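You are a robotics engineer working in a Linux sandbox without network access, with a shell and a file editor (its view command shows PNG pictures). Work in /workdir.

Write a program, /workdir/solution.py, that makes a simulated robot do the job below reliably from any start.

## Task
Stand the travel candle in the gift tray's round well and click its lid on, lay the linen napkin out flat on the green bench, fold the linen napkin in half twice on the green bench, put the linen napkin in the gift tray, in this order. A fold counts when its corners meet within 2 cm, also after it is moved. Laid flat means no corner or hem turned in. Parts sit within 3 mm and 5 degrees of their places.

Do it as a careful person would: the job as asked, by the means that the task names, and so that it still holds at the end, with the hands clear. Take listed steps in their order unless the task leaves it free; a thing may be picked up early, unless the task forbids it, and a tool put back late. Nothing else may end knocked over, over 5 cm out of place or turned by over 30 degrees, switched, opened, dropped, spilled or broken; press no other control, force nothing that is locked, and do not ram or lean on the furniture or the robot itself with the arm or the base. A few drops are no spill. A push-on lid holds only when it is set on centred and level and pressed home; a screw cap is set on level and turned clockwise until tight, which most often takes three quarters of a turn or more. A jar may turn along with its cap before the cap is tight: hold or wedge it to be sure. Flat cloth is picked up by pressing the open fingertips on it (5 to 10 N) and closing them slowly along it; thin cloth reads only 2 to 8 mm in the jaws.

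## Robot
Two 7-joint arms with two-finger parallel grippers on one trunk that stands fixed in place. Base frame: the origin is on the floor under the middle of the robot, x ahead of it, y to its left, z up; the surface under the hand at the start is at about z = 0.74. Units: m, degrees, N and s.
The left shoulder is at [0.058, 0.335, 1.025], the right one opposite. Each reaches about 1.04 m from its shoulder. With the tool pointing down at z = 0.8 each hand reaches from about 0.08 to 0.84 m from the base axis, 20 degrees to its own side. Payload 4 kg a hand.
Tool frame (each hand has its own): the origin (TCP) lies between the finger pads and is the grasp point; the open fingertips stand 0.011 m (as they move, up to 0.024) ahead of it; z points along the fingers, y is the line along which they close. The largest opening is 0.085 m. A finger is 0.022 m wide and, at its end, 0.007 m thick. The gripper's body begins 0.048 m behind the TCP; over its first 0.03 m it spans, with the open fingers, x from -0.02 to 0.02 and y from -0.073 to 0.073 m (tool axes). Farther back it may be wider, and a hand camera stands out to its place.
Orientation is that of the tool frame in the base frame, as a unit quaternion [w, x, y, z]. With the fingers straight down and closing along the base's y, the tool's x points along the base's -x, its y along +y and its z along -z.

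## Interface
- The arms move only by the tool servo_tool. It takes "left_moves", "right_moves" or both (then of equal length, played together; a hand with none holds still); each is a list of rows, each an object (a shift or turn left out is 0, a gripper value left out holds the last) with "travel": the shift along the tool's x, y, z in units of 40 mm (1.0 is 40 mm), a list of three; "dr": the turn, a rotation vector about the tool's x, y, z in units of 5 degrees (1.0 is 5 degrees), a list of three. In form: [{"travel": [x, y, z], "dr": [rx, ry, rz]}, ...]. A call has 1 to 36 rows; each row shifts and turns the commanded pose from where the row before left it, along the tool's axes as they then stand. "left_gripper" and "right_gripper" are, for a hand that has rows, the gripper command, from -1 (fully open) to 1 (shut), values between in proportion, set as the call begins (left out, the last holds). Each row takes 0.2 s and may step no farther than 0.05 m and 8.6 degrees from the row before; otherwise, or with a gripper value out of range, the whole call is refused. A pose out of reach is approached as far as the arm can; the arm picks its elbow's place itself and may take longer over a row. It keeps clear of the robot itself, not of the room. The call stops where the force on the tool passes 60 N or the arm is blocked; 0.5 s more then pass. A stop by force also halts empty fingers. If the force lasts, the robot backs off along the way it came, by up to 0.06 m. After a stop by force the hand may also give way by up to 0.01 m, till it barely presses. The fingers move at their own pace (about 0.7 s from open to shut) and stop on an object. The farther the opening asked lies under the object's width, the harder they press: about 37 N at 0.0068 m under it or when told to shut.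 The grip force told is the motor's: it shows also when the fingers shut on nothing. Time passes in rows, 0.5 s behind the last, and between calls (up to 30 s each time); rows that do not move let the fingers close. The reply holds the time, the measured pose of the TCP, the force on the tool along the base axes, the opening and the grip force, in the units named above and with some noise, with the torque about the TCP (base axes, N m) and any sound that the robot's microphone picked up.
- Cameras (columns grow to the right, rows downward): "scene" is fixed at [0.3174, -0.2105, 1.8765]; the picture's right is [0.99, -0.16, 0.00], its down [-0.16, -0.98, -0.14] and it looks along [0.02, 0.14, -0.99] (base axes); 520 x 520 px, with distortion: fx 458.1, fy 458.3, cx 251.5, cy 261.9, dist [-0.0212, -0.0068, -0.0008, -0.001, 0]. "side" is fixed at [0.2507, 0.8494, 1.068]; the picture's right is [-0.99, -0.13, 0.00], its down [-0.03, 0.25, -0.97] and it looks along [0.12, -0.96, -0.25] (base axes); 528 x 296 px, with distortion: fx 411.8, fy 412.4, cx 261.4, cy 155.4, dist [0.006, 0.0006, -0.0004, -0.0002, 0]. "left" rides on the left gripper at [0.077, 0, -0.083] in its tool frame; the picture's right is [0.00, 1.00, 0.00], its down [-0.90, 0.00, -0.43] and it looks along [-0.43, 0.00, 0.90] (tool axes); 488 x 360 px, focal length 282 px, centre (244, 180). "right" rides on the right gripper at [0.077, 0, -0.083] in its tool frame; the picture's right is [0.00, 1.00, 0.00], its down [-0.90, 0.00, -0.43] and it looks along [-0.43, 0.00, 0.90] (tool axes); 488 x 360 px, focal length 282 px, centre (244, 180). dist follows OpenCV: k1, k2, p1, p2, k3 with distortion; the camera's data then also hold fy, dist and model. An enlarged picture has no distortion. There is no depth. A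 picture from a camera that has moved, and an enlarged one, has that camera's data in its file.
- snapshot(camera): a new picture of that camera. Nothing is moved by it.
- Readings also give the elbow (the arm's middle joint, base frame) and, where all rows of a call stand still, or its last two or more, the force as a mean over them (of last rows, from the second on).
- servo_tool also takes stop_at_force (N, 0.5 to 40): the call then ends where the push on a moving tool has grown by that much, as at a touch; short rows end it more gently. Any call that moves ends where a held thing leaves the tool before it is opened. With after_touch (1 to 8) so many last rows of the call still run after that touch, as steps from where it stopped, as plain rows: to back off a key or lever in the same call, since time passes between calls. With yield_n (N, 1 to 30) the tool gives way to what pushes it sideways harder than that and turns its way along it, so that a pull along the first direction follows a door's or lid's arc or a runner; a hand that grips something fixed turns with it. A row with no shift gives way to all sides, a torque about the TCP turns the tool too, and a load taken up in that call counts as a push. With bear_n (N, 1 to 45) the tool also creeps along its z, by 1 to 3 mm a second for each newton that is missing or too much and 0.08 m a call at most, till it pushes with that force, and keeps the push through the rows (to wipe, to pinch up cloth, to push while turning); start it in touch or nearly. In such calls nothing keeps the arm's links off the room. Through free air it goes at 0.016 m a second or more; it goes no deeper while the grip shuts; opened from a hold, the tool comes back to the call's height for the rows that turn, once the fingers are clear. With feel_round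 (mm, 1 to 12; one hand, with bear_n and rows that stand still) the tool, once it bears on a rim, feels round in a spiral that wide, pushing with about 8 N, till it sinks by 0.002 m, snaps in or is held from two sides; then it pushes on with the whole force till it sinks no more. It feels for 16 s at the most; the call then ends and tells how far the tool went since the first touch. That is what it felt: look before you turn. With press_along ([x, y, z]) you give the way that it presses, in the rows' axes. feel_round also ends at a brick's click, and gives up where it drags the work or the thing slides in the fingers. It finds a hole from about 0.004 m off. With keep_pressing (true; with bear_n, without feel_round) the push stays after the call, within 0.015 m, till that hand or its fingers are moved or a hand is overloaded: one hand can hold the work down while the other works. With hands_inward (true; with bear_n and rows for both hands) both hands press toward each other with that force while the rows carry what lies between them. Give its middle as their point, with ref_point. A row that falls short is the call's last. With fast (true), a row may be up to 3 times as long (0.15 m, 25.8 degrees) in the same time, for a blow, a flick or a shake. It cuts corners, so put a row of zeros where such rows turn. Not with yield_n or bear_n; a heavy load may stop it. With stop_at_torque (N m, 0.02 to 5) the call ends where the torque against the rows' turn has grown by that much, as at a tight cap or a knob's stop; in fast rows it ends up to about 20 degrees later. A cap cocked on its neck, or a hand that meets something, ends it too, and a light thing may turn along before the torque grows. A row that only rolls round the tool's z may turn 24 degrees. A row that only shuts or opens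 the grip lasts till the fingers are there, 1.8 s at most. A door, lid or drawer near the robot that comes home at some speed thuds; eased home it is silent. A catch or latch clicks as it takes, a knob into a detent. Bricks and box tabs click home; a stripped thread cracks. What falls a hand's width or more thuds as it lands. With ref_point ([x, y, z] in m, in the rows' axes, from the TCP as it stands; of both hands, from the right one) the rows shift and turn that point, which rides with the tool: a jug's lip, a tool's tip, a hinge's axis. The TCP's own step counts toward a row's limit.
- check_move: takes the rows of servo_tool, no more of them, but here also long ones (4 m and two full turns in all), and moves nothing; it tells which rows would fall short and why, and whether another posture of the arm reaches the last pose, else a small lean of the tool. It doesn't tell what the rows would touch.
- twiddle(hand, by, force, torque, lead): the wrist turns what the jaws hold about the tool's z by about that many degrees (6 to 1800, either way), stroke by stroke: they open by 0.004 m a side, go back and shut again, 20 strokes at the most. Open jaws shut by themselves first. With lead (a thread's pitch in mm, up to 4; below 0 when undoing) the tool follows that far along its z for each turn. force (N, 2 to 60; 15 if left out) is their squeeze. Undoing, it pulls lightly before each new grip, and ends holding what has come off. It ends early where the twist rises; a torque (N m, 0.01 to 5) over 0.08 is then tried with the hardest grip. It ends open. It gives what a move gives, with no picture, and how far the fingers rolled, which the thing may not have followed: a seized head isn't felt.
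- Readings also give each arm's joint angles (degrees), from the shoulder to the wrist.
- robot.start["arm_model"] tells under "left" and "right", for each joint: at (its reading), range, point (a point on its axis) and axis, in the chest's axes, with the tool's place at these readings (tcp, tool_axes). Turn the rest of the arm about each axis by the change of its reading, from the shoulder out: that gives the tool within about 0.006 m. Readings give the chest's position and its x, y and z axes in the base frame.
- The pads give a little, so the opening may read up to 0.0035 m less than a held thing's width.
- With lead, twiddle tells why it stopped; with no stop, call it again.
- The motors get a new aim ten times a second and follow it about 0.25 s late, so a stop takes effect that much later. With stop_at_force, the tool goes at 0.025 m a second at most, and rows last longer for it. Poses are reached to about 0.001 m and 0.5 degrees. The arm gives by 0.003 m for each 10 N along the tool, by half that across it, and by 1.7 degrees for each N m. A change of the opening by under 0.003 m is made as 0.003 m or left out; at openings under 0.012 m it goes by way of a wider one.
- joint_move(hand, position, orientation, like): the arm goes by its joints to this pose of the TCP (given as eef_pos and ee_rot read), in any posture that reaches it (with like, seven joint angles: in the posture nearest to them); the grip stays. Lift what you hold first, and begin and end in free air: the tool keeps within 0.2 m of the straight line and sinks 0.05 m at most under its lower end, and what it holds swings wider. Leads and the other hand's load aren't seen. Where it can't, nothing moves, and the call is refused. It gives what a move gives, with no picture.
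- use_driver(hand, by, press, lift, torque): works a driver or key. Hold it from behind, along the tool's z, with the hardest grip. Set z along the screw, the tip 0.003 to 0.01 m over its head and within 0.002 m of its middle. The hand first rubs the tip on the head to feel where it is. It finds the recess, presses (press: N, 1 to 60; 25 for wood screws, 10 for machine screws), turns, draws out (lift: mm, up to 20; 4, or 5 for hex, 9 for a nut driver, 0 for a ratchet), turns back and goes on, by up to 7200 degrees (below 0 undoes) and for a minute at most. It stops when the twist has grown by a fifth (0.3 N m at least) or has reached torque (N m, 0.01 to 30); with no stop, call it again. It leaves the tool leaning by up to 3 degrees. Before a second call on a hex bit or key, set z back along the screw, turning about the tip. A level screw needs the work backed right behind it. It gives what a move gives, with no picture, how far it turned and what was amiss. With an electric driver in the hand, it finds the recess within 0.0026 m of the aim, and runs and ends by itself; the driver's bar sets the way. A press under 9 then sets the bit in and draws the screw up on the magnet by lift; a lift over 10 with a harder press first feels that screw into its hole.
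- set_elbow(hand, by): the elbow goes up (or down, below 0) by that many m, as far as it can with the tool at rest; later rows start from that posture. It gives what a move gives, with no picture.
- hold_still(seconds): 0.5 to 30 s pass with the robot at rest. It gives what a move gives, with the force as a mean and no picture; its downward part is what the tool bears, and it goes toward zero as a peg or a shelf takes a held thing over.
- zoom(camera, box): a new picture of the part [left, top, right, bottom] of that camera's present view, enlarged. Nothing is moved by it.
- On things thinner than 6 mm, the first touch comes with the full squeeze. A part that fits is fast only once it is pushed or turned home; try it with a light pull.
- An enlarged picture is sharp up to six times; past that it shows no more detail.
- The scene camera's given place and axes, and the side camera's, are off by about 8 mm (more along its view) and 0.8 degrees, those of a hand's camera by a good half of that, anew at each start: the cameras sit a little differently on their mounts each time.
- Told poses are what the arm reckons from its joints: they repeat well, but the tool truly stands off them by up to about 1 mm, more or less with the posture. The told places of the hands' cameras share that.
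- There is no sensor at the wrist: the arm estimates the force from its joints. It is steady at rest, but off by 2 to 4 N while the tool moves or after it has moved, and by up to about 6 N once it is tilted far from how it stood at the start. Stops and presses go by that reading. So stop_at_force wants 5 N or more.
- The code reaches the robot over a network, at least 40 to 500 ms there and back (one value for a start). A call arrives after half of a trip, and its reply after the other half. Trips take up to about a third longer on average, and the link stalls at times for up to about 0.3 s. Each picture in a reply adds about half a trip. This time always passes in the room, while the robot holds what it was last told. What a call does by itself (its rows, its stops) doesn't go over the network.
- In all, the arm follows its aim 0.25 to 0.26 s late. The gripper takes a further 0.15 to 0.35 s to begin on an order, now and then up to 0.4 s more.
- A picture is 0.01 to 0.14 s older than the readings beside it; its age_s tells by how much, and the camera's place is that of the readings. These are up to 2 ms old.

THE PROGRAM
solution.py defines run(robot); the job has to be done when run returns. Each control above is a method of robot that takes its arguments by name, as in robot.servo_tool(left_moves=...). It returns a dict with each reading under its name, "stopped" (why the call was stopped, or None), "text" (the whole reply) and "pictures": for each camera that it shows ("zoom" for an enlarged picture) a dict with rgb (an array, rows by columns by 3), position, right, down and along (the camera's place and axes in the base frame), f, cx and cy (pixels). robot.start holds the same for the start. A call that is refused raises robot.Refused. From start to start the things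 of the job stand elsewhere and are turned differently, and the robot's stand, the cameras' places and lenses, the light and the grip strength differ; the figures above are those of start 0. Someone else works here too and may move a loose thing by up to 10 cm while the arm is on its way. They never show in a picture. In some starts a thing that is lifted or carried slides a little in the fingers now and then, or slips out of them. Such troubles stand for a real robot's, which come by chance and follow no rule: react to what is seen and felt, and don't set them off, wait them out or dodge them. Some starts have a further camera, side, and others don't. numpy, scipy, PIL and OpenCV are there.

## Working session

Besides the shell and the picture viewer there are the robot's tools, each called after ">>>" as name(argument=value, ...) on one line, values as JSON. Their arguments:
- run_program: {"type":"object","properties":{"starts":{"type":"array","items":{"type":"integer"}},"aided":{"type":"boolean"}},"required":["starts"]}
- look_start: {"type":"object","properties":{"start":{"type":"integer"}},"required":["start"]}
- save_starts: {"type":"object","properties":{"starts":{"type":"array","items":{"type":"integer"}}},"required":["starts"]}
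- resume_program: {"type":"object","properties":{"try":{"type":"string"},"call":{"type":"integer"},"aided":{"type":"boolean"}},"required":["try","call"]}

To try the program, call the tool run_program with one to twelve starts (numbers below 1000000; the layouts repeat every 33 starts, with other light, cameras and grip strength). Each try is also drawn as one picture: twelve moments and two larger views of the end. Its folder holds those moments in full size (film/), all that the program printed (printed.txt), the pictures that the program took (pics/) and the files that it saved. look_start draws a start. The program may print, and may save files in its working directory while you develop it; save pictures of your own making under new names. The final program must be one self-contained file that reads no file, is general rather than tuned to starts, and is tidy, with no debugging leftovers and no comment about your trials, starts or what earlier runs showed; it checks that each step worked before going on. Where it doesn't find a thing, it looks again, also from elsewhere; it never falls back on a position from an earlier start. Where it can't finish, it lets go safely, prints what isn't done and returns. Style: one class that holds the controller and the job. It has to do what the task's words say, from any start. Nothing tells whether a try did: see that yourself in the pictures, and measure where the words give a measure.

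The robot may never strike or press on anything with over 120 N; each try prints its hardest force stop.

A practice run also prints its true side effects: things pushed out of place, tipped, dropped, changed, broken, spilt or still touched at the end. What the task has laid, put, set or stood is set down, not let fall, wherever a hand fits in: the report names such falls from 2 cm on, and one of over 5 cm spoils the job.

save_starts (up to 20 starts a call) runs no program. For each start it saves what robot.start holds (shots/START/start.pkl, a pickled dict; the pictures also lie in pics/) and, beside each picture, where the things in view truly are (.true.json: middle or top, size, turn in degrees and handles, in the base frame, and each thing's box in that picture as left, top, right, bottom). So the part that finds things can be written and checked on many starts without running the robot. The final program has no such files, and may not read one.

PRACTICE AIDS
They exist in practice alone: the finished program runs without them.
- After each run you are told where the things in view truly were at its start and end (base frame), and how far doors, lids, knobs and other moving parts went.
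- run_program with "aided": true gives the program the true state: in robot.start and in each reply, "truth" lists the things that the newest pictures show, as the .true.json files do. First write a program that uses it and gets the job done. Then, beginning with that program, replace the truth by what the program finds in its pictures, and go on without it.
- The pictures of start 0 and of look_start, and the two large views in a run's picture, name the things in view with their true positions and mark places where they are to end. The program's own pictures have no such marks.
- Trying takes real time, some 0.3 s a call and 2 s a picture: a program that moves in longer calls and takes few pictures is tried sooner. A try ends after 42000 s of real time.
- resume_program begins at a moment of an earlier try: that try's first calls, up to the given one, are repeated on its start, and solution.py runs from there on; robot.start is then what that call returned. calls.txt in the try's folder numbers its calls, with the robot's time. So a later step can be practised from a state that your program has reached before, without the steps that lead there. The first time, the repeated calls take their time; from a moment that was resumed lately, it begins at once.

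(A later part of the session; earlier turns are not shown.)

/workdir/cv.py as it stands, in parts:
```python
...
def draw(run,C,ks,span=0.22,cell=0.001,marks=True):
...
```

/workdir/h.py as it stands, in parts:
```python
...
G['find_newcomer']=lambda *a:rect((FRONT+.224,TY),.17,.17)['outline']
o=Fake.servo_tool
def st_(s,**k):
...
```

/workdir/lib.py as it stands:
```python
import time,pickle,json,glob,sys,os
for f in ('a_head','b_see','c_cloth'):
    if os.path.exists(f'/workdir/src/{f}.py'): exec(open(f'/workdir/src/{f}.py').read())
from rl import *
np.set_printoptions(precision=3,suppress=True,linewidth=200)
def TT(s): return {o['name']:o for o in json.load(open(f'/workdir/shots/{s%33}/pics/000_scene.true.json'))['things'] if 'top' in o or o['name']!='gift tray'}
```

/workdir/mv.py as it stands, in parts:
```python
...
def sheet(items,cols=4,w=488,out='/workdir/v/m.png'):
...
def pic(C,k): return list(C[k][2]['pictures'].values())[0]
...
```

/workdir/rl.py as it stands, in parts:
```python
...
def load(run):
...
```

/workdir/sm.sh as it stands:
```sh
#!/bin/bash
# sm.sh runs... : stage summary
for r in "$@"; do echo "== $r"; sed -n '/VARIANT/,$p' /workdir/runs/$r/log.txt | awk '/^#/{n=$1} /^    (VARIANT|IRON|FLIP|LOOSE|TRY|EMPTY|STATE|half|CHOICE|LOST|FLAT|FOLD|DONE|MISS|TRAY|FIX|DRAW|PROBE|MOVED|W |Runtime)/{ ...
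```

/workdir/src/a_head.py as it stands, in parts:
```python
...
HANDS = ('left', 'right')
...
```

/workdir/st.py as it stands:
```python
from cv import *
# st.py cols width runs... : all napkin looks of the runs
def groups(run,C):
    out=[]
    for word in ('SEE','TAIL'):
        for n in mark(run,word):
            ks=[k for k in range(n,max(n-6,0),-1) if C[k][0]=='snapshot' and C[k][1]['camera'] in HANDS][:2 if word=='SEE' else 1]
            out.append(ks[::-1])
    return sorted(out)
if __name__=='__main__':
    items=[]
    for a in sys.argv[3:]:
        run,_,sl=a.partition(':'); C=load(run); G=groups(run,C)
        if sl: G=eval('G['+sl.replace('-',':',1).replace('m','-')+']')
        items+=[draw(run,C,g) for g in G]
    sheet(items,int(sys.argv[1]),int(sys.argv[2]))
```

```bash
cd /workdir && cp src/e_job.py old/e_job_017.py && ./sm.sh 017_start{33,34,35,36,37,38}
```

```text
== 017_start33
VARIANT 8 .258
 #100 [143,212] h66 a0.019 .2 top78 [114,115,8]  C (0,F) W .008 .0032 half .0749 
 #120 [206,256] h97 a0.031 .29 top62 [95,124] C (0,F) W .0084 .0028 half .1221 
 #140 [259,266] h64 a0.055 .5 top45 [51] C (-1,F) W .0024 .002 half .2361 
 #170 [171,315] h89 a0.036 .34 top37 [149,129] C (0,F) W .0024 .002 half .1661 
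 #194 [287,322] h211 a0.046 .43 top29 [76] C (0,F) W .0024 .0024 half .154 
 #214 [302,339] h12 a0.098 .89 top13 DRAW -1 
 #226 [304,342] h11 a0.099 .89 top13 IRON right .0382 IRON right .0384 IRON right .0377 IRON right .0374 IRON right .0395 IRON left .0382 IRON left .0379 IRON left .0394 
 #266 [334,335] h34 a0.100 .9 top17 C (1,T) W .0028 .0024 half .1599 
 #289 [335,340] h37 a0.104 .93 top18 C (-1,F) W .0024 .0024 half .1554 
 #311 [332,337] h17 a0.107 .95 top17 DRAW 1 
 #323 [338,338] h7 a0.112 1.0 top9 FLAT W .0024 .0024 
 #346 [172,340] h7 a0.056 .51 top9 [5,10] LOOSE 1 FOLDS 1 W .0028 .002 
 #371 [193,205] h41 a0.032 .29 top26 [94,109,19,17,106,120]  
== 017_start34
VARIANT 8 .458
 #110 [169,217] h60 a0.026 .24 top60 [114,109,20]  C (0,F) EMPTY 
 #120 [167,220] h60 a0.026 .24 top60 [114,109,20] C (0,F) EMPTY 
 #130 [167,221] h60 a0.026 .24 top60 [114,109,20] C (0,F) EMPTY 
 #140 [166,221] h59 a0.026 .24 top60 [114,109,20] C (0,F) W .0059 .0049 half .1098 
 #160 [213,245] h67 a0.034 .33 top58 [65] C (0,F) W .0065 .0027 half .0923 
 #180 [249,270] h64 a0.052 .47 top44 [105] C (-1,T) W .0019 .0024 half .147 
 #202 [329,336] h40 a0.097 .88 top21 C (1,T) W .0043 .0027 half .1361 
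 #225 [328,340] h66 a0.100 .9 top24 C (-1,F) W .0016 .0024 LOST 
 #248 [202,394] h127 a0.047 .44 top35 [60] C (0,T) W .0024 .0035 half .1044 
 #267 [201,335] h106 a0.039 .37 top34 [81] C (0,F) W .0043 .0024 half .1439 
 #292 [180,334] h104 a0.031 .31 top39 [135,121] C (0,F) W .0027 .0024 half .091 
 #312 [211,228] h61 a0.034 .32 top37 [129,22,148,137] C (0,F) W .0027 .0073 half .1636 
 #332 [259,314] h109 a0.062 .55 top28 [116] C (-1,F) W .0019 .0035 half .1089 
 #355 [265,312] h67 a0.067 .61 top41 C (1,F) W .0027 .0027 half .1524 
 #378 [325,339] h46 a0.099 .89 top32 
== 017_start35
VARIANT 8 .208
 #106 [154,248] h57 a0.026 .26 top63 [120,43]  C (0,F) W .0032 .0036 half .0902 
 #126 [241,245] h49 a0.051 .45 top37 [64] C (-1,T) W .0022 .0025 half .1446 
 #148 [303,336] h41 a0.093 .83 top29 C (1,F) W .0022 .0014 half .1624 
 #171 [337,339] h37 a0.109 .98 top16 DRAW -1 
 #183 [338,338] h36 a0.110 .98 top12 IRON left .0085 IRON left .0364 
 #198 [338,338] h35 a0.110 .99 top12 C (-1,F) FLIP 0 W .0022 .0022 half .1592 
 #221 [294,343] h15 a0.097 .88 top12 DRAW -1 
 #233 [304,341] h11 a0.101 .92 top8 IRON right .0385 IRON right .0352 IRON right .036 IRON right .0378 IRON left .0361 IRON left .0365 IRON left .0354 IRON left .0389 
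 #273 [304,340] h9 a0.101 .92 top7 C (1,T) W .0025 .0014 half .1611 
 #296 [334,335] h15 a0.108 .97 top12 DRAW -1 
 #308 [336,339] h8 a0.111 1.0 top7 FLAT W .0025 .0025 
 #331 [174,340] h9 a0.056 .5 top10 [7,5] LOOSE 1 FOLDS 1 W .0029 .0025 
 #356 [185,195] h39 a0.029 .27 top39 [46,55,68,11,110,121] LOOSE 0 FOLDS 2 W scoop .0068 
 #383 [187,198] h43 a0.029 .28 top36 [45,52,70,7,111,118] LOOSE 0 FOLDS 2 W scoop .0014 
 #409 [187,199] h41 a0.029 .28 top37 [47,52,70,6,114,118] LOOSE 0 FOLDS 2 W scoop .0065 
 #437 TRAY [184,194] h31 a0.030 .28 top42 [47,52,66,12,108,113] False [0.1199,.1015] 
== 017_start36
VARIANT 8 .308
 #79 [158,213] h82 a0.022 .21 top64 [113,113,32]  C (0,F) W .0019 .0024 half .0886 
 #99 [236,241] h78 a0.035 .34 top47 [109] C (0,F) W .0029 .0019 half .1036 
 #119 [233,251] h56 a0.049 .44 top38 [80] C (0,T) W .0019 .0024 half .1167 
 #139 [300,302] h60 a0.076 .69 top38 C (1,F) W .0019 .0019 half .1428 
 #162 [330,333] h34 a0.102 .93 top21 DRAW -1 
 #174 [337,339] h23 a0.109 .98 top13 IRON right .0205 IRON left .0118 IRON left .0232 
 #194 [335,338] h22 a0.109 .98 top10 C (1,T) FLIP 0 W .0019 .0019 half .1503 
 #217 [300,340] h21 a0.099 .89 top12 DRAW 1 
 #229 [305,340] h18 a0.101 .9 top12 IRON right .0423 IRON right .0347 IRON right .0353 IRON right .036 IRON left .0356 IRON left .0363 IRON left .0364 IRON left .0373 
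 #269 [331,336] h30 a0.101 .91 top20 FLAT W .0019 .0029 
 #292 [186,348] h16 a0.058 .53 top17 [44,15] LOOSE 0 FOLDS 1 W .0051 .0019 
 #320 [213,249] h75 a0.038 .36 top30 [55,33]  W .0019 
 #339 [279,284] h144 a0.054 .5 top34 [122] C (-1,T) W .0024 .0019 half .1798 
 #358 [230,351] h105 a0.056 .5 top37 [35] C (-1,T) W .0029 .0019 half .0891 
 #381 [229,360] h93 a0.053 .5 top36 [49] C (-1,F) W .0032 .0051 half .113 
 #404 [300,334] h47 a0.090 .81 top28 C (1,T) W .0019 .0024 half .1591 
 #427 [336,338] h41 a0.109 .97 top20 
== 017_start37
VARIANT 8 .206
 #114 [162,236] h48 a0.028 .27 top65 [121,125,18]  C (0,F) W .0045 .0036 half .1443 
 #134 [237,299] h118 a0.052 .46 top34 [77] C (-1,F) W .0024 .0009 LOST 
 #157 [175,415] h119 a0.046 .43 top30 [147,99] C (0,T) W .0027 .0039 LOST 
 #180 [290,330] h180 a0.057 .53 top35 [80] C (-1,T) W .0024 .0024 half .1549 
 #202 [336,340] h12 a0.111 .99 top9 DRAW 1 
 #214 [338,341] h14 a0.112 .99 top8 IRON right .0143 
 #225 [337,342] h13 a0.112 .99 top7 C (-1,F) FLIP 0 W .0024 .0024 half .1596 
 #247 [292,344] h22 a0.095 .85 top24 DRAW -1 
 #259 [303,340] h32 a0.097 .87 top23 IRON right .038 IRON right .0372 IRON right .0372 IRON right .0386 IRON left .0489 IRON left .059 IRON left .0664 IRON left .0404 
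 #299 [305,336] h9 a0.100 .89 top17 C (-1,F) W .0024 .0024 half .1585 
 #321 [332,340] h15 a0.108 .97 top17 DRAW 1 
 #333 [339,340] h11 a0.112 .98 top8 IRON left .011 
 #344 [339,341] h10 a0.112 .98 top7 FLAT W .0024 .0024 
 #367 [173,340] h7 a0.057 .5 top9 [4,7] LOOSE 1 FOLDS 1 W .0033 .0021 
 #392 [205,222] h54 a0.033 .32 top31 [115,112,95,15,120,128]  
== 017_start38
VARIANT 8 .358
 #95 [172,213] h47 a0.025 .23 top65 [103,137,60]  C (0,F) W .0015 .0019 half .0996 
 #115 [249,330] h120 a0.052 .46 top48 [114] C (-1,F) W .0022 .0019 half .1656 
 #138 [331,339] h13 a0.107 .95 top9 DRAW 1 
 #150 [335,337] h10 a0.109 .97 top7 IRON left .0097 
 #161 [334,337] h9 a0.109 .97 top7 FLAT W .0019 .0019 
 #184 [174,339] h10 a0.055 .5 top12 [3,7] LOOSE 1 FOLDS 1 W .0015 .0022 
 #212 [229,237] h80 a0.038 .35 top32 [1,6]  W .0022 
 #231 [142,351] h77 a0.034 .33 top37 [137,87] C (0,F) W .0078 .0019 half .1496 
 #251 [218,333] h36 a0.061 .54 top44 [150,116] C (-1,T) W .0019 .0019 half .1588 
 #273 [325,337] h37 a0.102 .91 top23 C (-1,F) W .0019 .0019 half .1544 
 #295 [325,340] h45 a0.104 .93 top17 DRAW 1 
 #307 [338,339] h34 a0.111 .98 top12 IRON right .0338 
 #318 [339,340] h34 a0.111 .98 top11 C (1,F) FLIP 0 W .0019 .0019 half .1387 
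 #341 [261,341] h12 a0.085 .78 top32 C (1,T) W .0019 .0019 half .157 
 #364 [337,340] h23 a0.111 1.0 top17 DRAW -1 
 #376 [338,339] h19 a0.112 1.0 top11 IRON right .0191 
 #387 [339,340] h8 a0.112 1.0 top9 FLAT W .0019 .0022 
 #410 [173,339] h20 a0.054 .48 top30 [6,6] LOOSE 0 FOLDS 1 W .0019 .0059 
 #435 [174,174] h12 a0.029 .26 top16 [2,6,16,7,16,10] LOOSE 2 FOLDS 2 W scoop .003 
 #463 TRAY [172,173] h8 a0.028 .27 top18 [2,4,6,4,6,3] True [0.0954,.086] 
```

```bash
cd /workdir && ./sm.sh 017_start{39,40,41,42,44,46}
```

```text
== 017_start39
VARIANT 8 .308
 #95 [152,203] h68 a0.020 .19 top83 [107,127,24]  C (0,F) W .0024 .0028 half .1004 
 #115 [248,282] h45 a0.054 .5 top46 C (-1,T) W .0043 .0015 half .1139 
 #137 [311,328] h80 a0.087 .78 top27 C (1,F) W .0024 .0015 half .1627 
 #160 [332,340] h21 a0.107 .96 top14 DRAW -1 
 #172 [336,336] h13 a0.110 .99 top17 IRON right .0132 IRON left .0101 
 #188 [334,337] h12 a0.109 .99 top17 FLAT W .0028 .002 
 #211 [173,339] h10 a0.056 .49 top14 [17,4] LOOSE 1 FOLDS 1 W .0028 .0043 
 #236 [169,171] h9 a0.028 .26 top18 [16,11,7,18,16,10] LOOSE 2 FOLDS 2 W scoop .0028 
 #264 TRAY [169,170] h17 a0.027 .26 top23 [17,6,6,18,15,7] True [0.0939,.085] W .002 
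 #285 [162,347] h75 a0.036 .35 top37 [52]  C (0,T) W .0024 .0036 half .0879 
 #305 [151,287] h88 a0.025 .24 top40 [88,55] C (0,F) W .0024 .0024 half .148 
 #329 [142,325] h75 a0.031 .29 top44 [101,51] C (0,F) W .0024 .002 half .1442 
 #348 [230,314] h73 a0.055 .5 top31 [127] C (-1,T) W .002 .002 half .1527 
 #371 [332,337] h37 a0.106 .96 top19 DRAW 1 
 #383 [335,336] h34 a0.108 .97 top14 IRON left .02 IRON left .0087 IRON left .0337 
 #402 [332,337] h28 a0.108 .96 top16 FLAT W .0043 .002 
 #425 [174,336] h9 a0.055 .49 top20 [21,8] LOOSE 1 FOLDS 1 W .0028 .0028 
 #449 [176,197] h31 a0.030 .27 top23 [68,70,7,20,66,68] LOOSE 0 FOLDS 2 W scoop .0032 
 #477 TRAY [182,189] h29 a0.029 .28 top38 [66,71,9,20,62,65] False [0.1131,.0952] 
== 017_start40
VARIANT 8 .408
 #113 [156,245] h56 a0.027 .25 top64 [100,139,40]  C (0,F) W .002 .0017 half .1042 
 #133 [245,304] h33 a0.068 .61 top37 C (-1,T) W .002 .0024 half .1557 
 #156 [323,343] h13 a0.106 .94 top14 DRAW 1 
 #168 [338,339] h15 a0.110 .99 top8 IRON right .0147 IRON right .01 
 #183 [338,339] h19 a0.110 .98 top9 C (1,F) FLIP 0 W .002 .0031 half .1577 
 #206 [285,334] h31 a0.089 .8 top30 DRAW 1 
 #218 [286,337] h25 a0.092 .81 top36 IRON right .0552 IRON right .0598 IRON right .0542 IRON left .0543 IRON left .0582 IRON left .0667 IRON left .0558 IRON left .0737 
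 #258 [303,337] h10 a0.098 .89 top17 C (-1,T) W .0024 .0024 half .1576 
 #281 [300,341] h12 a0.099 .9 top14 DRAW 1 
 #293 [303,338] h5 a0.100 .9 top13 IRON right .038 IRON right .0378 IRON right .0363 IRON right .0364 IRON right .0362 IRON left .0376 IRON left .0364 IRON left .0391 
 #333 [313,339] h12 a0.100 .91 top16 C (1,F) FLIP 0 W .002 .002 half .1518 
 #356 [300,340] h29 a0.097 .87 top29 DRAW 1 
 #368 [305,340] h35 a0.098 .88 top29 IRON right .035 IRON right .0358 IRON left .0347 IRON left .0455 IRON left .056 IRON left .0347 IRON left .0673 IRON left .0362 
 #408 [306,341] h8 a0.101 .9 top19 
== 017_start41
VARIANT 8 .258
 #131 [148,206] h63 a0.019 .19 top80 [123,133,31]  C (0,F) W .0037 .0025 half .1171 
 #151 [221,294] h124 a0.038 .35 top45 [109] C (0,F) W .0084 .0025 half .1138 
 #171 [284,292] h70 a0.065 .58 top44 C (-1,T) W .0031 .0025 half .1577 
 #194 [322,337] h64 a0.093 .83 top26 C (1,T) W .0019 .0025 half .1571 
 #217 [332,340] h20 a0.103 .93 top16 C (1,F) W .0031 .0025 half .1616 
 #240 [333,340] h23 a0.104 .93 top16 C (-1,T) W .0025 .0025 half .1533 
 #263 [334,340] h20 a0.109 .97 top17 DRAW 1 
 #275 [337,339] h17 a0.111 1.0 top8 IRON right .0172 
 #286 [337,340] h17 a0.111 1.0 top8 FLAT W .0025 .0019 
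 #309 [174,339] h7 a0.056 .49 top14 [19,3] LOOSE 1 FOLDS 1 W .0025 .0025 
 #337 [192,290] h95 a0.038 .36 top38 [23,5]  
== 017_start42
VARIANT 8 .308
 #109 [168,271] h73 a0.029 .27 top68 [120,51]  C (0,F) W .0019 .0053 half .0987 
 #129 [233,317] h81 a0.049 .44 top54 [86] C (0,F) W .0041 .0019 half .1002 
 #149 [227,304] h37 a0.061 .55 top33 [120,127] C (-1,F) W .0019 .0029 half .1255 
 #172 [310,323] h45 a0.088 .79 top33 C (1,T) W .0031 .0041 half .1456 
 #195 [326,334] h33 a0.098 .87 top21 C (-1,T) W .0019 .0019 half .1599 
 #218 [329,338] h12 a0.107 .97 top15 DRAW 1 
 #230 [338,340] h8 a0.111 1.0 top8 FLAT W .0019 .0019 
 #253 [174,339] h9 a0.056 .5 top10 [3,2] LOOSE 1 FOLDS 1 W .0024 .0036 
 #278 [172,173] h8 a0.028 .26 top19 [4,13,6,9,3,9] LOOSE 2 FOLDS 2 W scoop .0031 
 #306 TRAY [168,173] h9 a0.028 .26 top20 [4,7,5,5,4,5] True [0.0964,.087] 
== 017_start44
VARIANT 8 .308
 #84 [158,238] h52 a0.028 .27 top67 [112,138,27]  C (0,F) W .0024 .0039 half .1303 
 #104 [257,313] h99 a0.059 .52 top49 [76] C (-1,F) W .0033 .0036 half .1455 
 #127 [331,334] h15 a0.105 .95 top16 DRAW 1 
 #139 [336,337] h9 a0.109 .98 top12 FLAT W .0021 .0024 
 #162 [172,336] h7 a0.056 .49 top10 [4,4] LOOSE 1 FOLDS 1 W .0027 .0024 
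 #187 [170,171] h10 a0.028 .26 top20 [13,6,1,17,14,6] LOOSE 2 FOLDS 2 W scoop .006 
 #215 TRAY [173,173] h10 a0.028 .25 top25 [5,7,3,12,7,6] True [0.0969,.09] W .0027 
 #236 [163,317] h80 a0.038 .36 top44 [31,21]  C (0,T) W .0015 .0051 half .0716 
 #255 [165,262] h36 a0.037 .35 top37 [39,135,54] C (0,T) W .0024 .0021 half .0779 
 #274 [162,331] h73 a0.034 .32 top45 [104,76] C (0,F) W .0021 .0027 half .1217 
 #293 [220,307] h127 a0.042 .39 top35 [60,122] C (0,T) W .0027 .0021 half .1154 
 #313 [280,298] h60 a0.070 .64 top34 C (-1,T) W .0021 .0021 half .0926 
 #335 [308,310] h73 a0.075 .68 top32 C (-1,F) W .0021 .0051 LOST 
 #358 [187,401] h118 a0.049 .47 top38 [36] C (0,F) W .0021 .0021 half .1634 
 #382 [289,295] h168 a0.048 .44 top32 [64] C (0,T) W .0024 .0024 half .1369 
 #401 [296,331] h51 a0.087 .78 top36 C (-1,T) W .0021 .0021 half .1569 
 #423 [335,337] h21 a0.109 .98 top14 DRAW 1 
 #435 [336,338] h12 a0.110 .98 top11 IRON left .0116 
 #446 [335,338] h8 a0.111 1.0 top10 
== 017_start46
VARIANT 8 .256
 #100 [160,226] h73 a0.023 .21 top60 [111,113,16]  C (0,F) W .0027 .0017 half .1158 
 #120 [295,327] h45 a0.083 .75 top26 C (-1,F) W .0024 .0024 half .1642 
 #143 [335,339] h22 a0.108 .96 top21 DRAW 1 
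 #155 [337,340] h9 a0.112 .99 top16 FLAT W .0024 .0044 
 #178 [174,340] h7 a0.056 .51 top9 [4,4] LOOSE 1 FOLDS 1 W .0031 .0044 
 #203 [211,217] h52 a0.033 .31 top37 [133,43,28,96,120]  W .0044 
 #222 [205,373] h116 a0.048 .44 top39 [135] C (0,F) W .0027 .0119 LOST 
 #246 [163,425] h89 a0.039 .37 top38 [63,138] C (0,F) W .0027 .0037 half .1047 
 #266 [236,310] h139 a0.048 .45 top41 [89] C (0,F) W .0027 .0031 half .1348 
 #286 [288,328] h43 a0.077 .68 top35 C (-1,T) W .002 .0024 half .1526 
 #308 [337,339] h44 a0.097 .87 top26 C (1,F) W .002 .0024 half .1637 
 #330 [337,338] h14 a0.110 .97 top12 DRAW -1 
 #342 [339,341] h14 a0.112 .99 top10 IRON left .0144 IRON left .011 
 #357 [339,341] h11 a0.112 1.0 top10 FLAT W .0031 .002 
 #380 [173,338] h8 a0.057 .51 top10 [4,2] LOOSE 1 FOLDS 1 W .0041 .0048 
 #405 [197,211] h61 a0.031 .29 top36 [89,97,5,9,91,99]  
```

```bash
cd /workdir && cat > pk.py <<'E'
import sys
from cv import *
from st import groups
# pk.py cols w run:from:to  -- all hand snapshots between two call numbers
items=[]
for a in sys.argv[3:]:
    run,lo,hi=a.split(':')[:3]; C=load(run); G=groups(run,C); see={k for g in G for k in g}
    for k in range(int(lo),int(hi)+1):
        if C[k][0]=='snapshot' and C[k][1]['camera'] in HANDS:
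            if k in see:
                g=[g for g in G if g[0]==k]
                if g: t,im=draw(run,C,g[0],marks=lambda *a:''); items.append((t,cv2.copyMakeBorder(cv2.resize(im,(360,360)),0,0,64,64,0)))
                continue
            h=C[k][1]['camera']; b=C[k][2]
            im=pic(C,k)['rgb']; im=np.clip(im*(230/np.percentile(im,99.5)),0,255).astype(np.uint8)
            items.append((f"{run.split('start')[1]}#{k} {h[0]}",im))
sheet(items,int(sys.argv[1]),int(sys.argv[2]))
E
python pk.py 4 400 017_start33:345:372 017_start46:379:406; grep -n -A22 "FOLDS 1" runs/017_start33/log.txt | sed -e 's/servo_tool //' -e "s/'//g" -e 's/_moves//g' | cut -c1-260 | tail -16
```

```text
433-#353 {left: 2, right: 2, bear_n: 8, left_gripper: 1.0, right_gripper: 1.0} real 39 t=802.9 | l [0.4551, 0.0195, 0.767] F[-1.2, -1.2, 7.5] w0.0028 g28.8 | r [0.3221, 0.0209, 0.7671] F[-1.3, 0.1, 8.7] w0.002 g28.7
434-#354 {left: 1, right: 1} real 16 t=803.8 | l [0.4551, 0.0195, 0.767] F[-1.2, -1.2, 7.6] w0.0028 g29.5 | r [0.3221, 0.0209, 0.7671] F[-1.3, 0.2, 8.9] w0.002 g28.9
435-    W 0.0028 0.002
436-#355 {left: 8, right: 8} real 33 t=806.2 | l [0.4138, 0.0203, 0.9421] F[0.8, 0.7, -0.8] w0.0028 g28.9 | r [0.2839, 0.0205, 0.9426] F[0.0, -0.9, 0.0] w0.002 g28.6
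437-    PEEK lifted 0.0028 0.002
438-#356 snapshot {camera: left} real 3 nap [[0.268, 0.044, 0.774], [0.289, 0.041, 0.764], [0.318, 0.018, 0.763], [0.312, 0.006, 0.773]] open 0.08 top 0.935
439-#357 snapshot {camera: right} real 5 nap [[0.268, 0.042, 0.774], [0.283, 0.025, 0.764], [0.316, 0.012, 0.763], [0.311, 0.001, 0.773]] open 0.09 top 0.935
440-#358 {left: 16, right: 16} real 48 t=810.7 | l [0.1937, 0.0847, 0.9448] F[-0.1, 0.0, -0.2] w0.0028 g28.6 | r [0.1939, -0.0447, 0.9433] F[0.5, 0.4, -0.4] w0.002 g28.2
441-    PEEK beyond 0.0028 0.002
442-#359 snapshot {camera: left} real 3 nap [[0.174, -0.052, 0.771], [0.17, 0.022, 0.732], [0.175, 0.023, 0.726], [0.202, -0.052, 0.777]] open 0.09 top 0.938
443-#360 snapshot {camera: right} real 4 nap [[0.172, -0.052, 0.771], [0.168, 0.023, 0.732], [0.173, 0.023, 0.726], [0.206, -0.052, 0.778]] open 0.09 top 0.938
444-#361 {left: 12, right: 12} real 32 t=814.3 | l [0.3042, 0.0831, 0.8407] F[1.5, 0.1, 0.0] w0.0028 g28.7 | r [0.305, -0.0441, 0.8415] F[-1.7, -0.6, 0.1] w0.002 g29.4
445-    PEEK edge 0.0028 0.002
446-#362 snapshot {camera: left} real 3 nap [[0.223, -0.053, 0.691], [0.198, 0.035, 0.664], [0.199, 0.043, 0.658], [0.24, -0.057, 0.7]] open 0.17 top 0.834
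447-#363 snapshot {camera: right} real 4 nap [[0.224, -0.052, 0.691], [0.199, 0.035, 0.663], [0.2, 0.044, 0.658], [0.24, -0.057, 0.7]] open 0.17 top 0.834
448-#364 {left: 9, right: 9} real 26 t=817.4 | l [0.4644, 0.0852, 0.7737] F[0.5, 1.1, 1.2] w0.0032 g28.3 | r [0.4635, -0.0453, 0.7725] F[-0.9, -1.0, 0.6] w0.002 g28.6Traceback (most recent call last):
  File "/workdir/pk.py", line 9, in <module>
    if C[k][0]=='snapshot' and C[k][1]['camera'] in HANDS:
       ~^^^
IndexError: list index out of range
```

View /workdir/v/m.png

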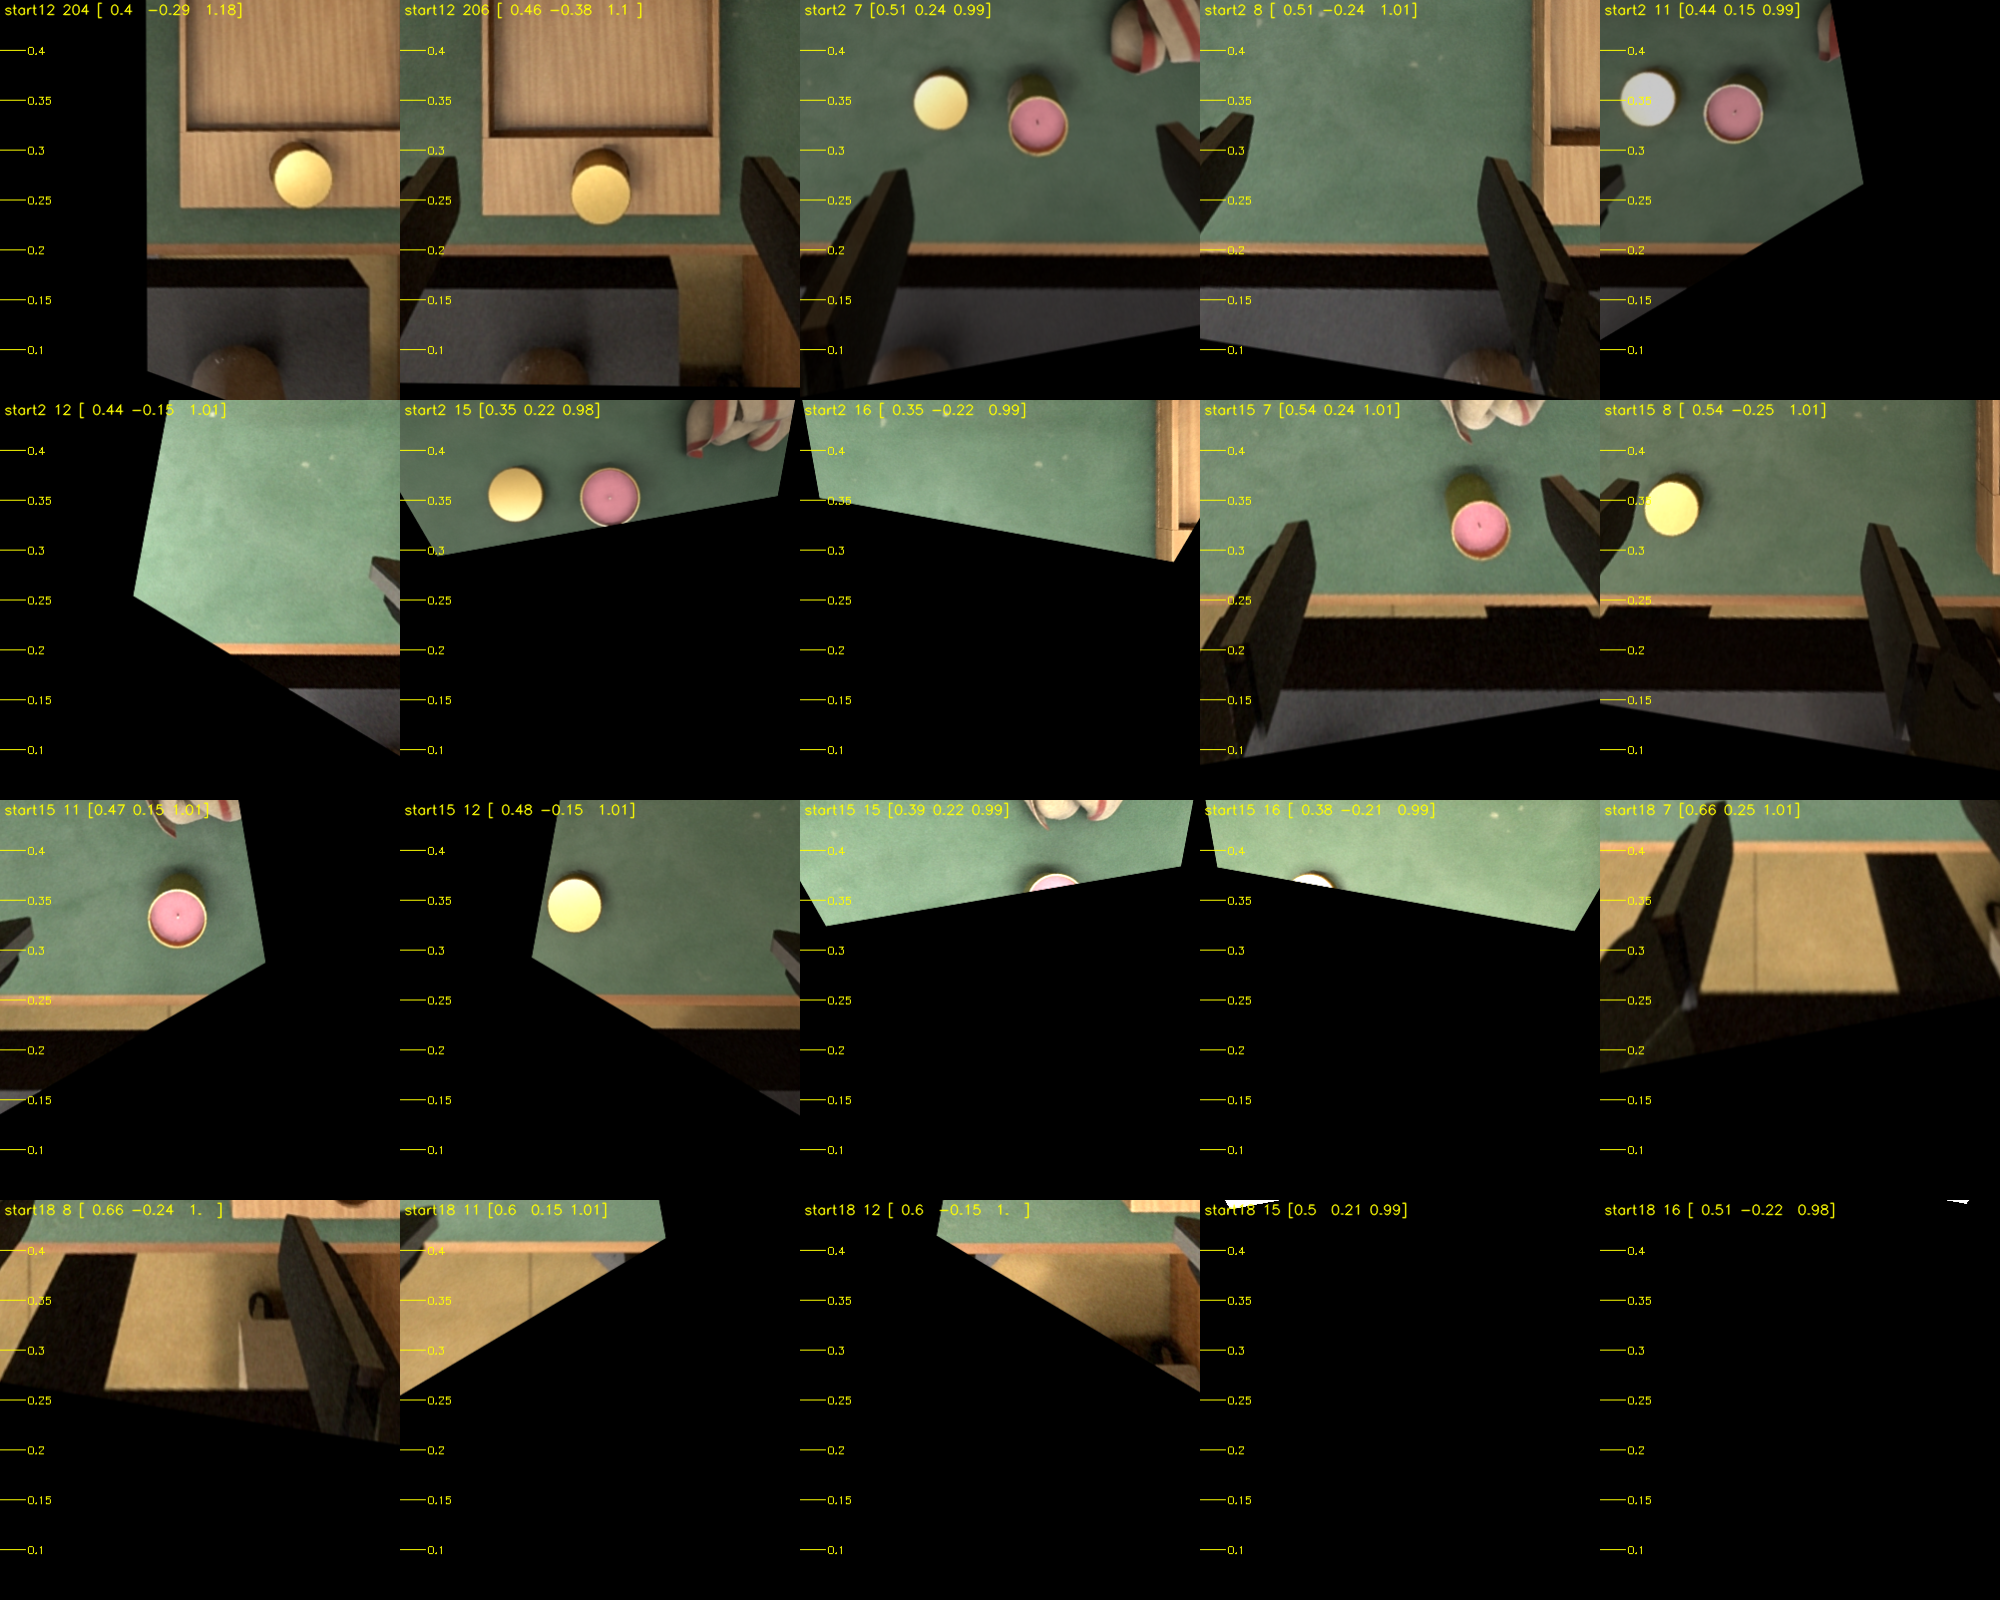

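```bash
cd /workdir && sed -i 's/range(int(lo),int(hi)+1)/range(int(lo),min(int(hi)+1,len(C)))/' pk.py && python pk.py 4 380 017_start33:345:372 017_start46:379:406 && cat > an10.py <<'E'
import sys,re,numpy as np
np.set_printoptions(suppress=True,linewidth=200)
for run in sys.argv[1:]:
    L=open(f'runs/{run}/log.txt').read().split('\n')
    for i,l in enumerate(L):
        if l.startswith('    FOLDS 1'):
            out=[]; tag=''
            for m in L[i+1:i+45]:
                if m.startswith('    W '): out.append(m.strip())
                if m.startswith('    PEEK'): tag=m.split()[1]
                if m.startswith('    SEE'): break
                g=re.search(r'nap (\[\[.*\]\])',m)
                if g and tag:
                    c=np.array(eval(g.group(1))); out.append(f"\n    {tag:7s}"+str(np.round((c-[0,0,.74])*1e3).astype(int).tolist())); tag=''
            print(run,*out)
E
python an10.py 017_start{33,35,37,38,39,41,42,44,46}
```

```text
017_start33 W 0.0028 0.002 
    lifted [[268, 44, 34], [289, 41, 24], [318, 18, 23], [312, 6, 33]] 
    beyond [[174, -52, 31], [170, 22, -8], [175, 23, -14], [202, -52, 37]] 
    edge   [[223, -53, -49], [198, 35, -76], [199, 43, -82], [240, -57, -40]]
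017_start35 W 0.0029 0.0025 
    lifted [[259, 38, 1], [221, 32, 35], [228, 6, 28], [276, -2, 1]] 
    beyond [[157, 34, 1], [133, -58, 43], [164, -56, 30], [171, 34, -12]] 
    edge   [[155, 32, 1], [136, -54, 1], [186, -58, -48], [162, 75, -49]]
017_start37 W 0.0033 0.0021 
    lifted [[267, -2, 1], [231, 21, 28], [227, 24, 27], [285, 50, 1]] 
    beyond [[171, 26, -24], [156, -45, 32], [153, -55, 34], [161, 44, -16]] 
    edge   [[173, 32, -107], [182, -57, -49], [140, -67, 1], [185, 57, -10]]
017_start38 W 0.0015 0.0022 
    lifted [[377, 6, 27], [486, -53, 1], [480, 73, 1], [389, 17, 29]] 
    beyond [[298, -53, 34], [267, 124, -39], [255, 129, -40], [290, -50, 37]] 
    edge   [[339, -56, -50], [324, 148, -106], [301, 142, -107], [327, -49, -46]]
017_start38 W 0.0019 0.0059 
    lifted [[373, 37, 24], [375, 31, 20], [378, 28, 22], [381, 8, 31]] 
    beyond [[275, -53, 31], [286, -49, 26], [293, -45, 28], [311, -40, 39]] 
    edge   [[320, -55, -48], [328, -54, -51], [332, -49, -50], [341, -48, -42]]
017_start39 W 0.0028 0.0043 
    lifted [[324, 23, 24], [332, 42, 34], [323, 6, 28], [329, 22, 23]] 
    beyond [[232, -54, 27], [210, -47, 39], [242, -56, 32], [232, -48, 27]] 
    edge   [[276, -57, -50], [265, -51, -39], [290, -57, -46], [278, -49, -50]]
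017_start39 W 0.0028 0.0028 
    lifted [[328, 22, 29], [375, 46, 15], [366, 15, 1], [325, 3, 29]] 
    beyond [[224, -50, 34], [210, 11, 17], [230, 4, -2], [242, -47, 32]] 
    edge   [[279, -52, -48], [257, 14, -60], [272, 9, -81], [289, -52, -47]]
017_start41 W 0.0025 0.0025 
    lifted [[388, -59, 1], [289, 24, 33], [281, 24, 27], [385, 84, 10]] 
    beyond [[272, 100, 1], [170, -37, 37], [169, -49, 33], [171, 128, -34]] 
    edge   [[222, 158, -121], [229, -47, -43], [225, -50, -50], [189, 139, -99]]
017_start42 W 0.0024 0.0036 
    lifted [[319, 29, 24], [320, 30, 31], [329, 17, 29], [325, 29, 25]] 
    beyond [[234, -56, 27], [231, -54, 34], [244, -46, 30], [234, -51, 26]] 
    edge   [[280, -58, -52], [277, -56, -47], [291, -51, -46], [281, -54, -51]]
017_start44 W 0.0027 0.0024 
    lifted [[323, 20, 24], [321, 3, 35], [322, 42, 31], [322, 22, 33]] 
    beyond [[236, -53, 27], [256, -56, 39], [214, -58, 36], [234, -54, 37]] 
    edge   [[286, -53, -51], [292, -58, -42], [274, -55, -49], [285, -51, -49]]
017_start46 W 0.0031 0.0044 
    lifted [[393, 76, 1], [324, 41, 28], [282, 25, 25], [348, 5, 1]] 
    beyond [[141, 102, 2], [156, -12, 47], [172, -45, 30], [178, 44, -15]] 
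    edge   [[197, 97, -80], [229, -26, -41], [232, -53, -50], [218, 61, -93]]
017_start46 W 0.0041 0.0048 
    lifted [[324, 49, 1], [280, 17, 31], [271, -1, 28], [318, 8, 1]] 
    beyond [[167, 30, -10], [168, -51, 39], [191, -57, 31], [183, 27, -15]] 
    edge   [[222, 28, -91], [234, -54, -49], [243, -60, -50], [233, 27, -99]]
```

View /workdir/v/m.png

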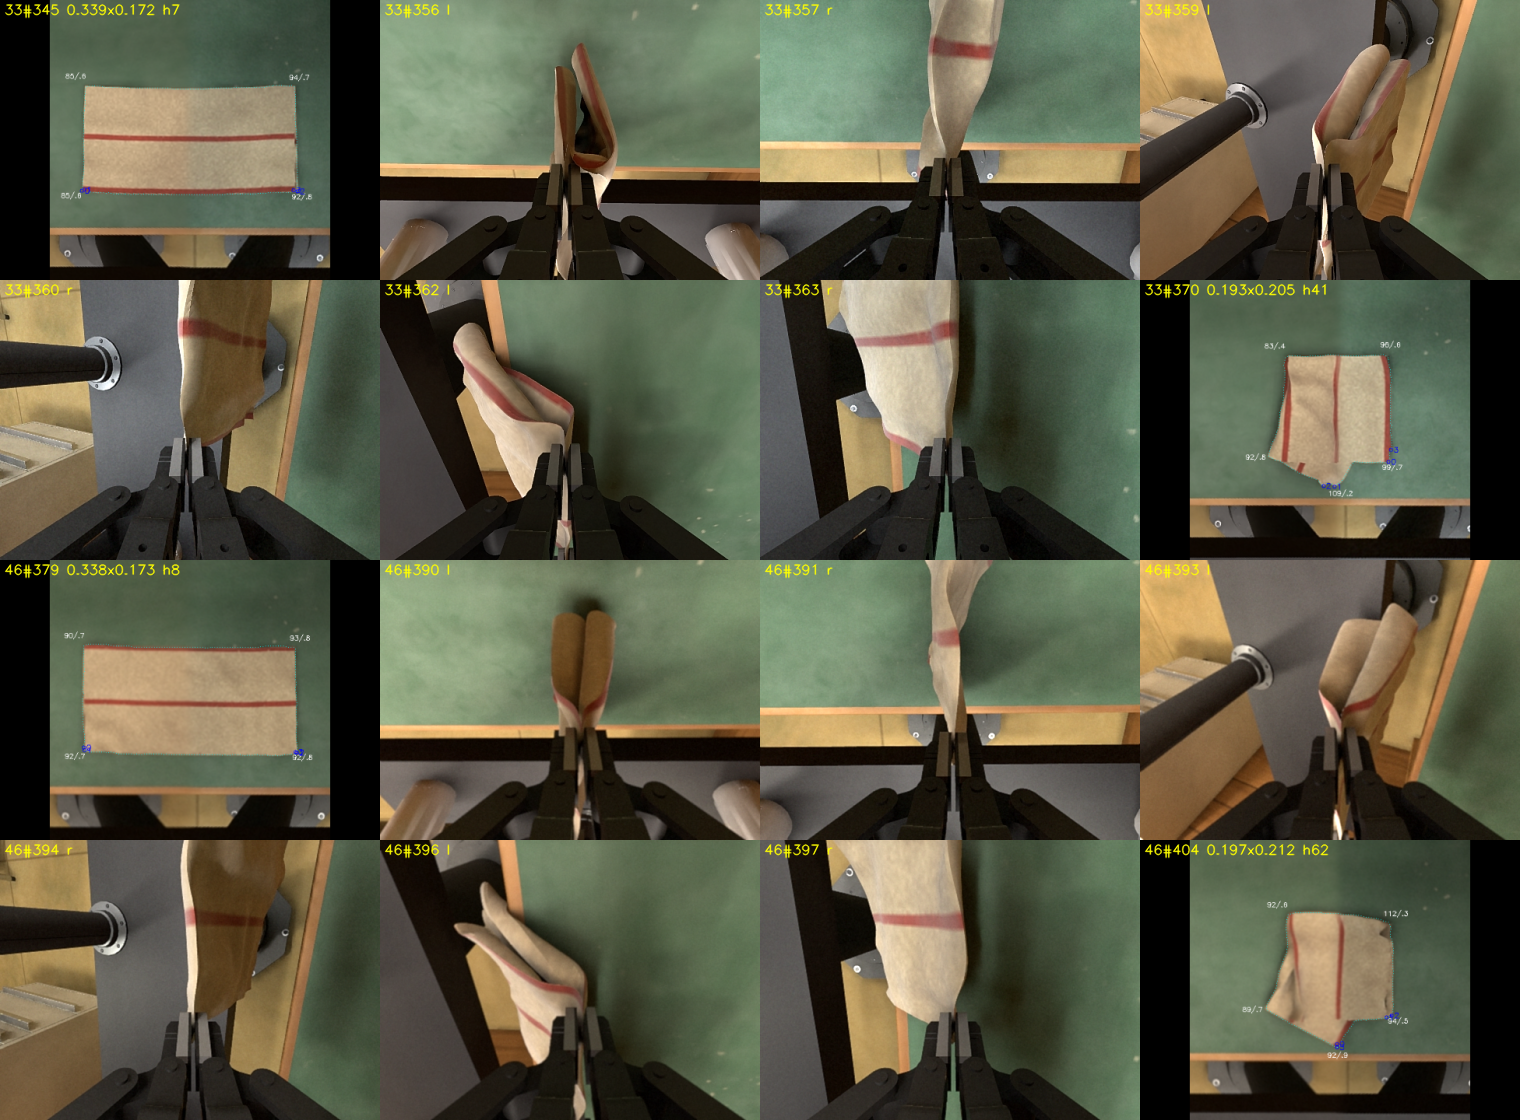

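```bash
cd /workdir && cat an8.py; sed -n '/def fold_again/,/def scoop/p' old/e_job_014.py
```

```text
import sys
from st import *
np.set_printoptions(precision=0,suppress=True,linewidth=200)
items=[]
for run in sys.argv[1:]:
    C=load(run); G=groups(run,C); prev=None
    for g in G:
        T=None
        for k in g: T=thing(C[k][2],'linen napkin') or T
        if not T: continue
        c=np.array(T['own_corners'])*1e3
        d=[length(c[i]-c[j]) for i,j in itertools.combinations(range(4),2)]
        if prev is not None and sorted(d)[2]<45 and T['lies_open']<0.3 and prev[1]>0.45 and prev[1]<0.56:
            items+= [draw(run,C,prev[0],0.19,0.0006),draw(run,C,g,0.12,0.00038)]
            print(run,g,prev[2][:,:2].tolist(),'->',(c-[*c[0,:2],740]).round().tolist(),max(d).__round__())
        prev=(g,T['lies_open'],c.round())
sheet(items,4,480)
    def fold_again(self, outline):
        self.park('right')
        self.fold_over(outline, {'left': 0.015}, toward(-90), 2)

    def look_into_tray(self, middle):
        self.go({'right': reaching('right', middle - [0.03, 0], 1.0, -180, lean=(10, 0))}, WIDEST)
        return self.look('right')

    def unfold(self, outline, floor=BENCH):
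        """Pinches the top layer of the folded napkin at the corner where the hems meet, and lays it out anew."""
        corner, out = frame(outline)[2], toward(-45)
        spot = pinch_spot(outline, corner - 0.04 * out, out, PINCH)[0]
        self.park('left')
        if self.pinch({'right': shifted(pinching('right', spot, -135, PINCH), z=floor - BENCH + 0.002)}):
            self.lay_anew(['right'], 0)
            return True
        return False

    def put_in_tray(self, outline):
        """Lays the folded napkin into the tray by its hems, and tells whether it then lies there neatly."""
        self.park('left')
        self.locate_tray()
        middle, way = self.compartment(), turned(self.tray_axis, 90)
        way, box = -np.sign(way[1]) * way, frame(outline)
        empty = self.look_into_tray(middle)
        a, b = max(zip(box, np.roll(box, -1, 0)), key=lambda side: (side[0] + side[1]) @ way)
        out, edge = turned(unit(b - a), -90), outline[np.linalg.norm(outline - (a + b) / 2, axis=1).argmin()]
        if not self.scoop({'right': edge}, out, 4):
            self.release(['right'], 0.02)
            return False
        now, turn, ahead = self.stance(['right']), wrap(heading(way) - heading(out)), NAPKIN_SIDE / 4 - self.bite - 0.003
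        yaw, centre = now[3], box.mean(0)
        if self.hang:
            path = [(*(now[:2] - s * out), z, yaw, 0) for s, z in ((0.01, 0.05), (0.06, 0.12), (0.12, 0.16), (0.13, 0.2))]
            path += [(*(middle + s * way), z, yaw + turn, 0) for s, z in (
                (-0.075, 0.2), (-0.07, 0.165), (-0.015, 0.118), (0.035, 0.06), (ahead, 0.013))]
            parts = (path[:4], path[4:6], path[6:])
        else:
            gate = middle - 0.19 * way
            path = [(*(centre + (gate - centre) * t + (ahead + 0.02) * turned(out, turn * min(1.5 * t, 1))), 0.055,
                     yaw + turn * min(1.5 * t, 1), 0) for t in np.linspace(0.1, 1, 7)]
            path += [(*(middle + s * way), z, yaw + turn, 0)
                     for s, z in ((-0.06, 0.055), (0, 0.028), (ahead - 0.01, 0.014), (ahead, 0.013))]
            parts = (path[:7], path[7:8], path[8:])
        for part in parts:
            held = self.sweep(['right'], part, 0.018)
            self.look('right')
            if not held:
                break
        if held:
            self.unscoop(['right'], way)
        else:
            self.release(['right'])
        self.napkin = (centre + self.tips('right')[:2]) / 2
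        for again in range(4):
            outline = find_newcomer(empty, self.look_into_tray(middle), grid_around(middle, 0.16, 0.001, TRAY_FLOOR + 0.005))
            if outline is None:
                break
            local = (outline - middle) @ np.array([way, self.tray_axis]).T
            good = np.abs(local).max() < COMPARTMENT_SIDE / 2 and is_folded(outline, 2)
            self.report('TRAY', outline, good, np.abs(local).max(0), middle)
            if good and not again and not self.repeat or self.now['time_s'] > PATIENCE - 200:
                return True
            if self.unfold(outline[np.abs(local).max(1) < 0.1], TRAY_FLOOR):
                break
        return False

    def pack_napkin(self):
        """Spreads the napkin, folds it twice and puts it in the tray; whatever comes out untidy is done anew."""
        self.napkin, folds = self.workplace() + [0.1, 0.3], 0
        while self.now['time_s'] < PATIENCE + 200:
            napkin = self.see_napkin()
            done = next((n for n in (folds, folds - 1) if n > 0 and is_folded(napkin['outline'], n)), 0)
            if folds and np.abs(sides(frame(napkin['outline'])) - NAPKIN_SIDE / np.array([2, folds])).max() < 0.035:
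                note('LOOSE', done)
                done = folds
            note('FOLDS', done)
            if folds and not done and not self.laid:
                if self.now['time_s'] > PATIENCE - 200:
                    return
                self.unfold(napkin['outline'])
                napkin = self.see_napkin()
            folds = done
            if folds == 0:
                napkin = self.spread_napkin(napkin)
                note('FLAT ')
            self.laid, self.weights = 0, (2, 5)
            if folds < 2:
                (self.fold_again if folds else self.fold_once)(napkin['outline'])
                folds += 1
            elif self.put_in_tray(napkin['outline']):
                return
        raise RuntimeError('the napkin does not come to lie neatly folded in the tray')

    def report(self, tag, outline, *more):
        t = self.robot.thing('linen napkin')
        c = np.array(t['own_corners']) if t else np.zeros((4, 3))
        g = [length(c[i] - c[j]) for i, j in itertools.combinations(range(4), 2)]
        note(tag, np.round(sides(frame(outline)) * 1e3).astype(int), 'h%.0f' % (hollow(outline) * 1e3), 'a%.3f' % area(outline),
             t and t['lies_open'], t and 'top%.0f' % (t['top_z'] * 1e3 - 740),
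             np.array([v * 1e3 for v in g if v < 0.15 and t and t['lies_open'] < 0.56]).round().astype(int), *more[:2])
        if tag == 'TRAY':
            view = self.look('right')
            for box in (frame(outline), more[2] + [[0.11, 0.11], [0.03, 0.03]]):
                uv = project(view, np.column_stack([box, np.full(len(box), 0.75)]))
                lo, hi = np.clip(uv.min(0) - 8, 0, None), np.minimum(uv.max(0) + 8, (488, 360))
                with contextlib.suppress(self.robot.Refused):
                    self.robot.zoom(camera='right', box=[int(v) for v in (*lo, *hi)])
```

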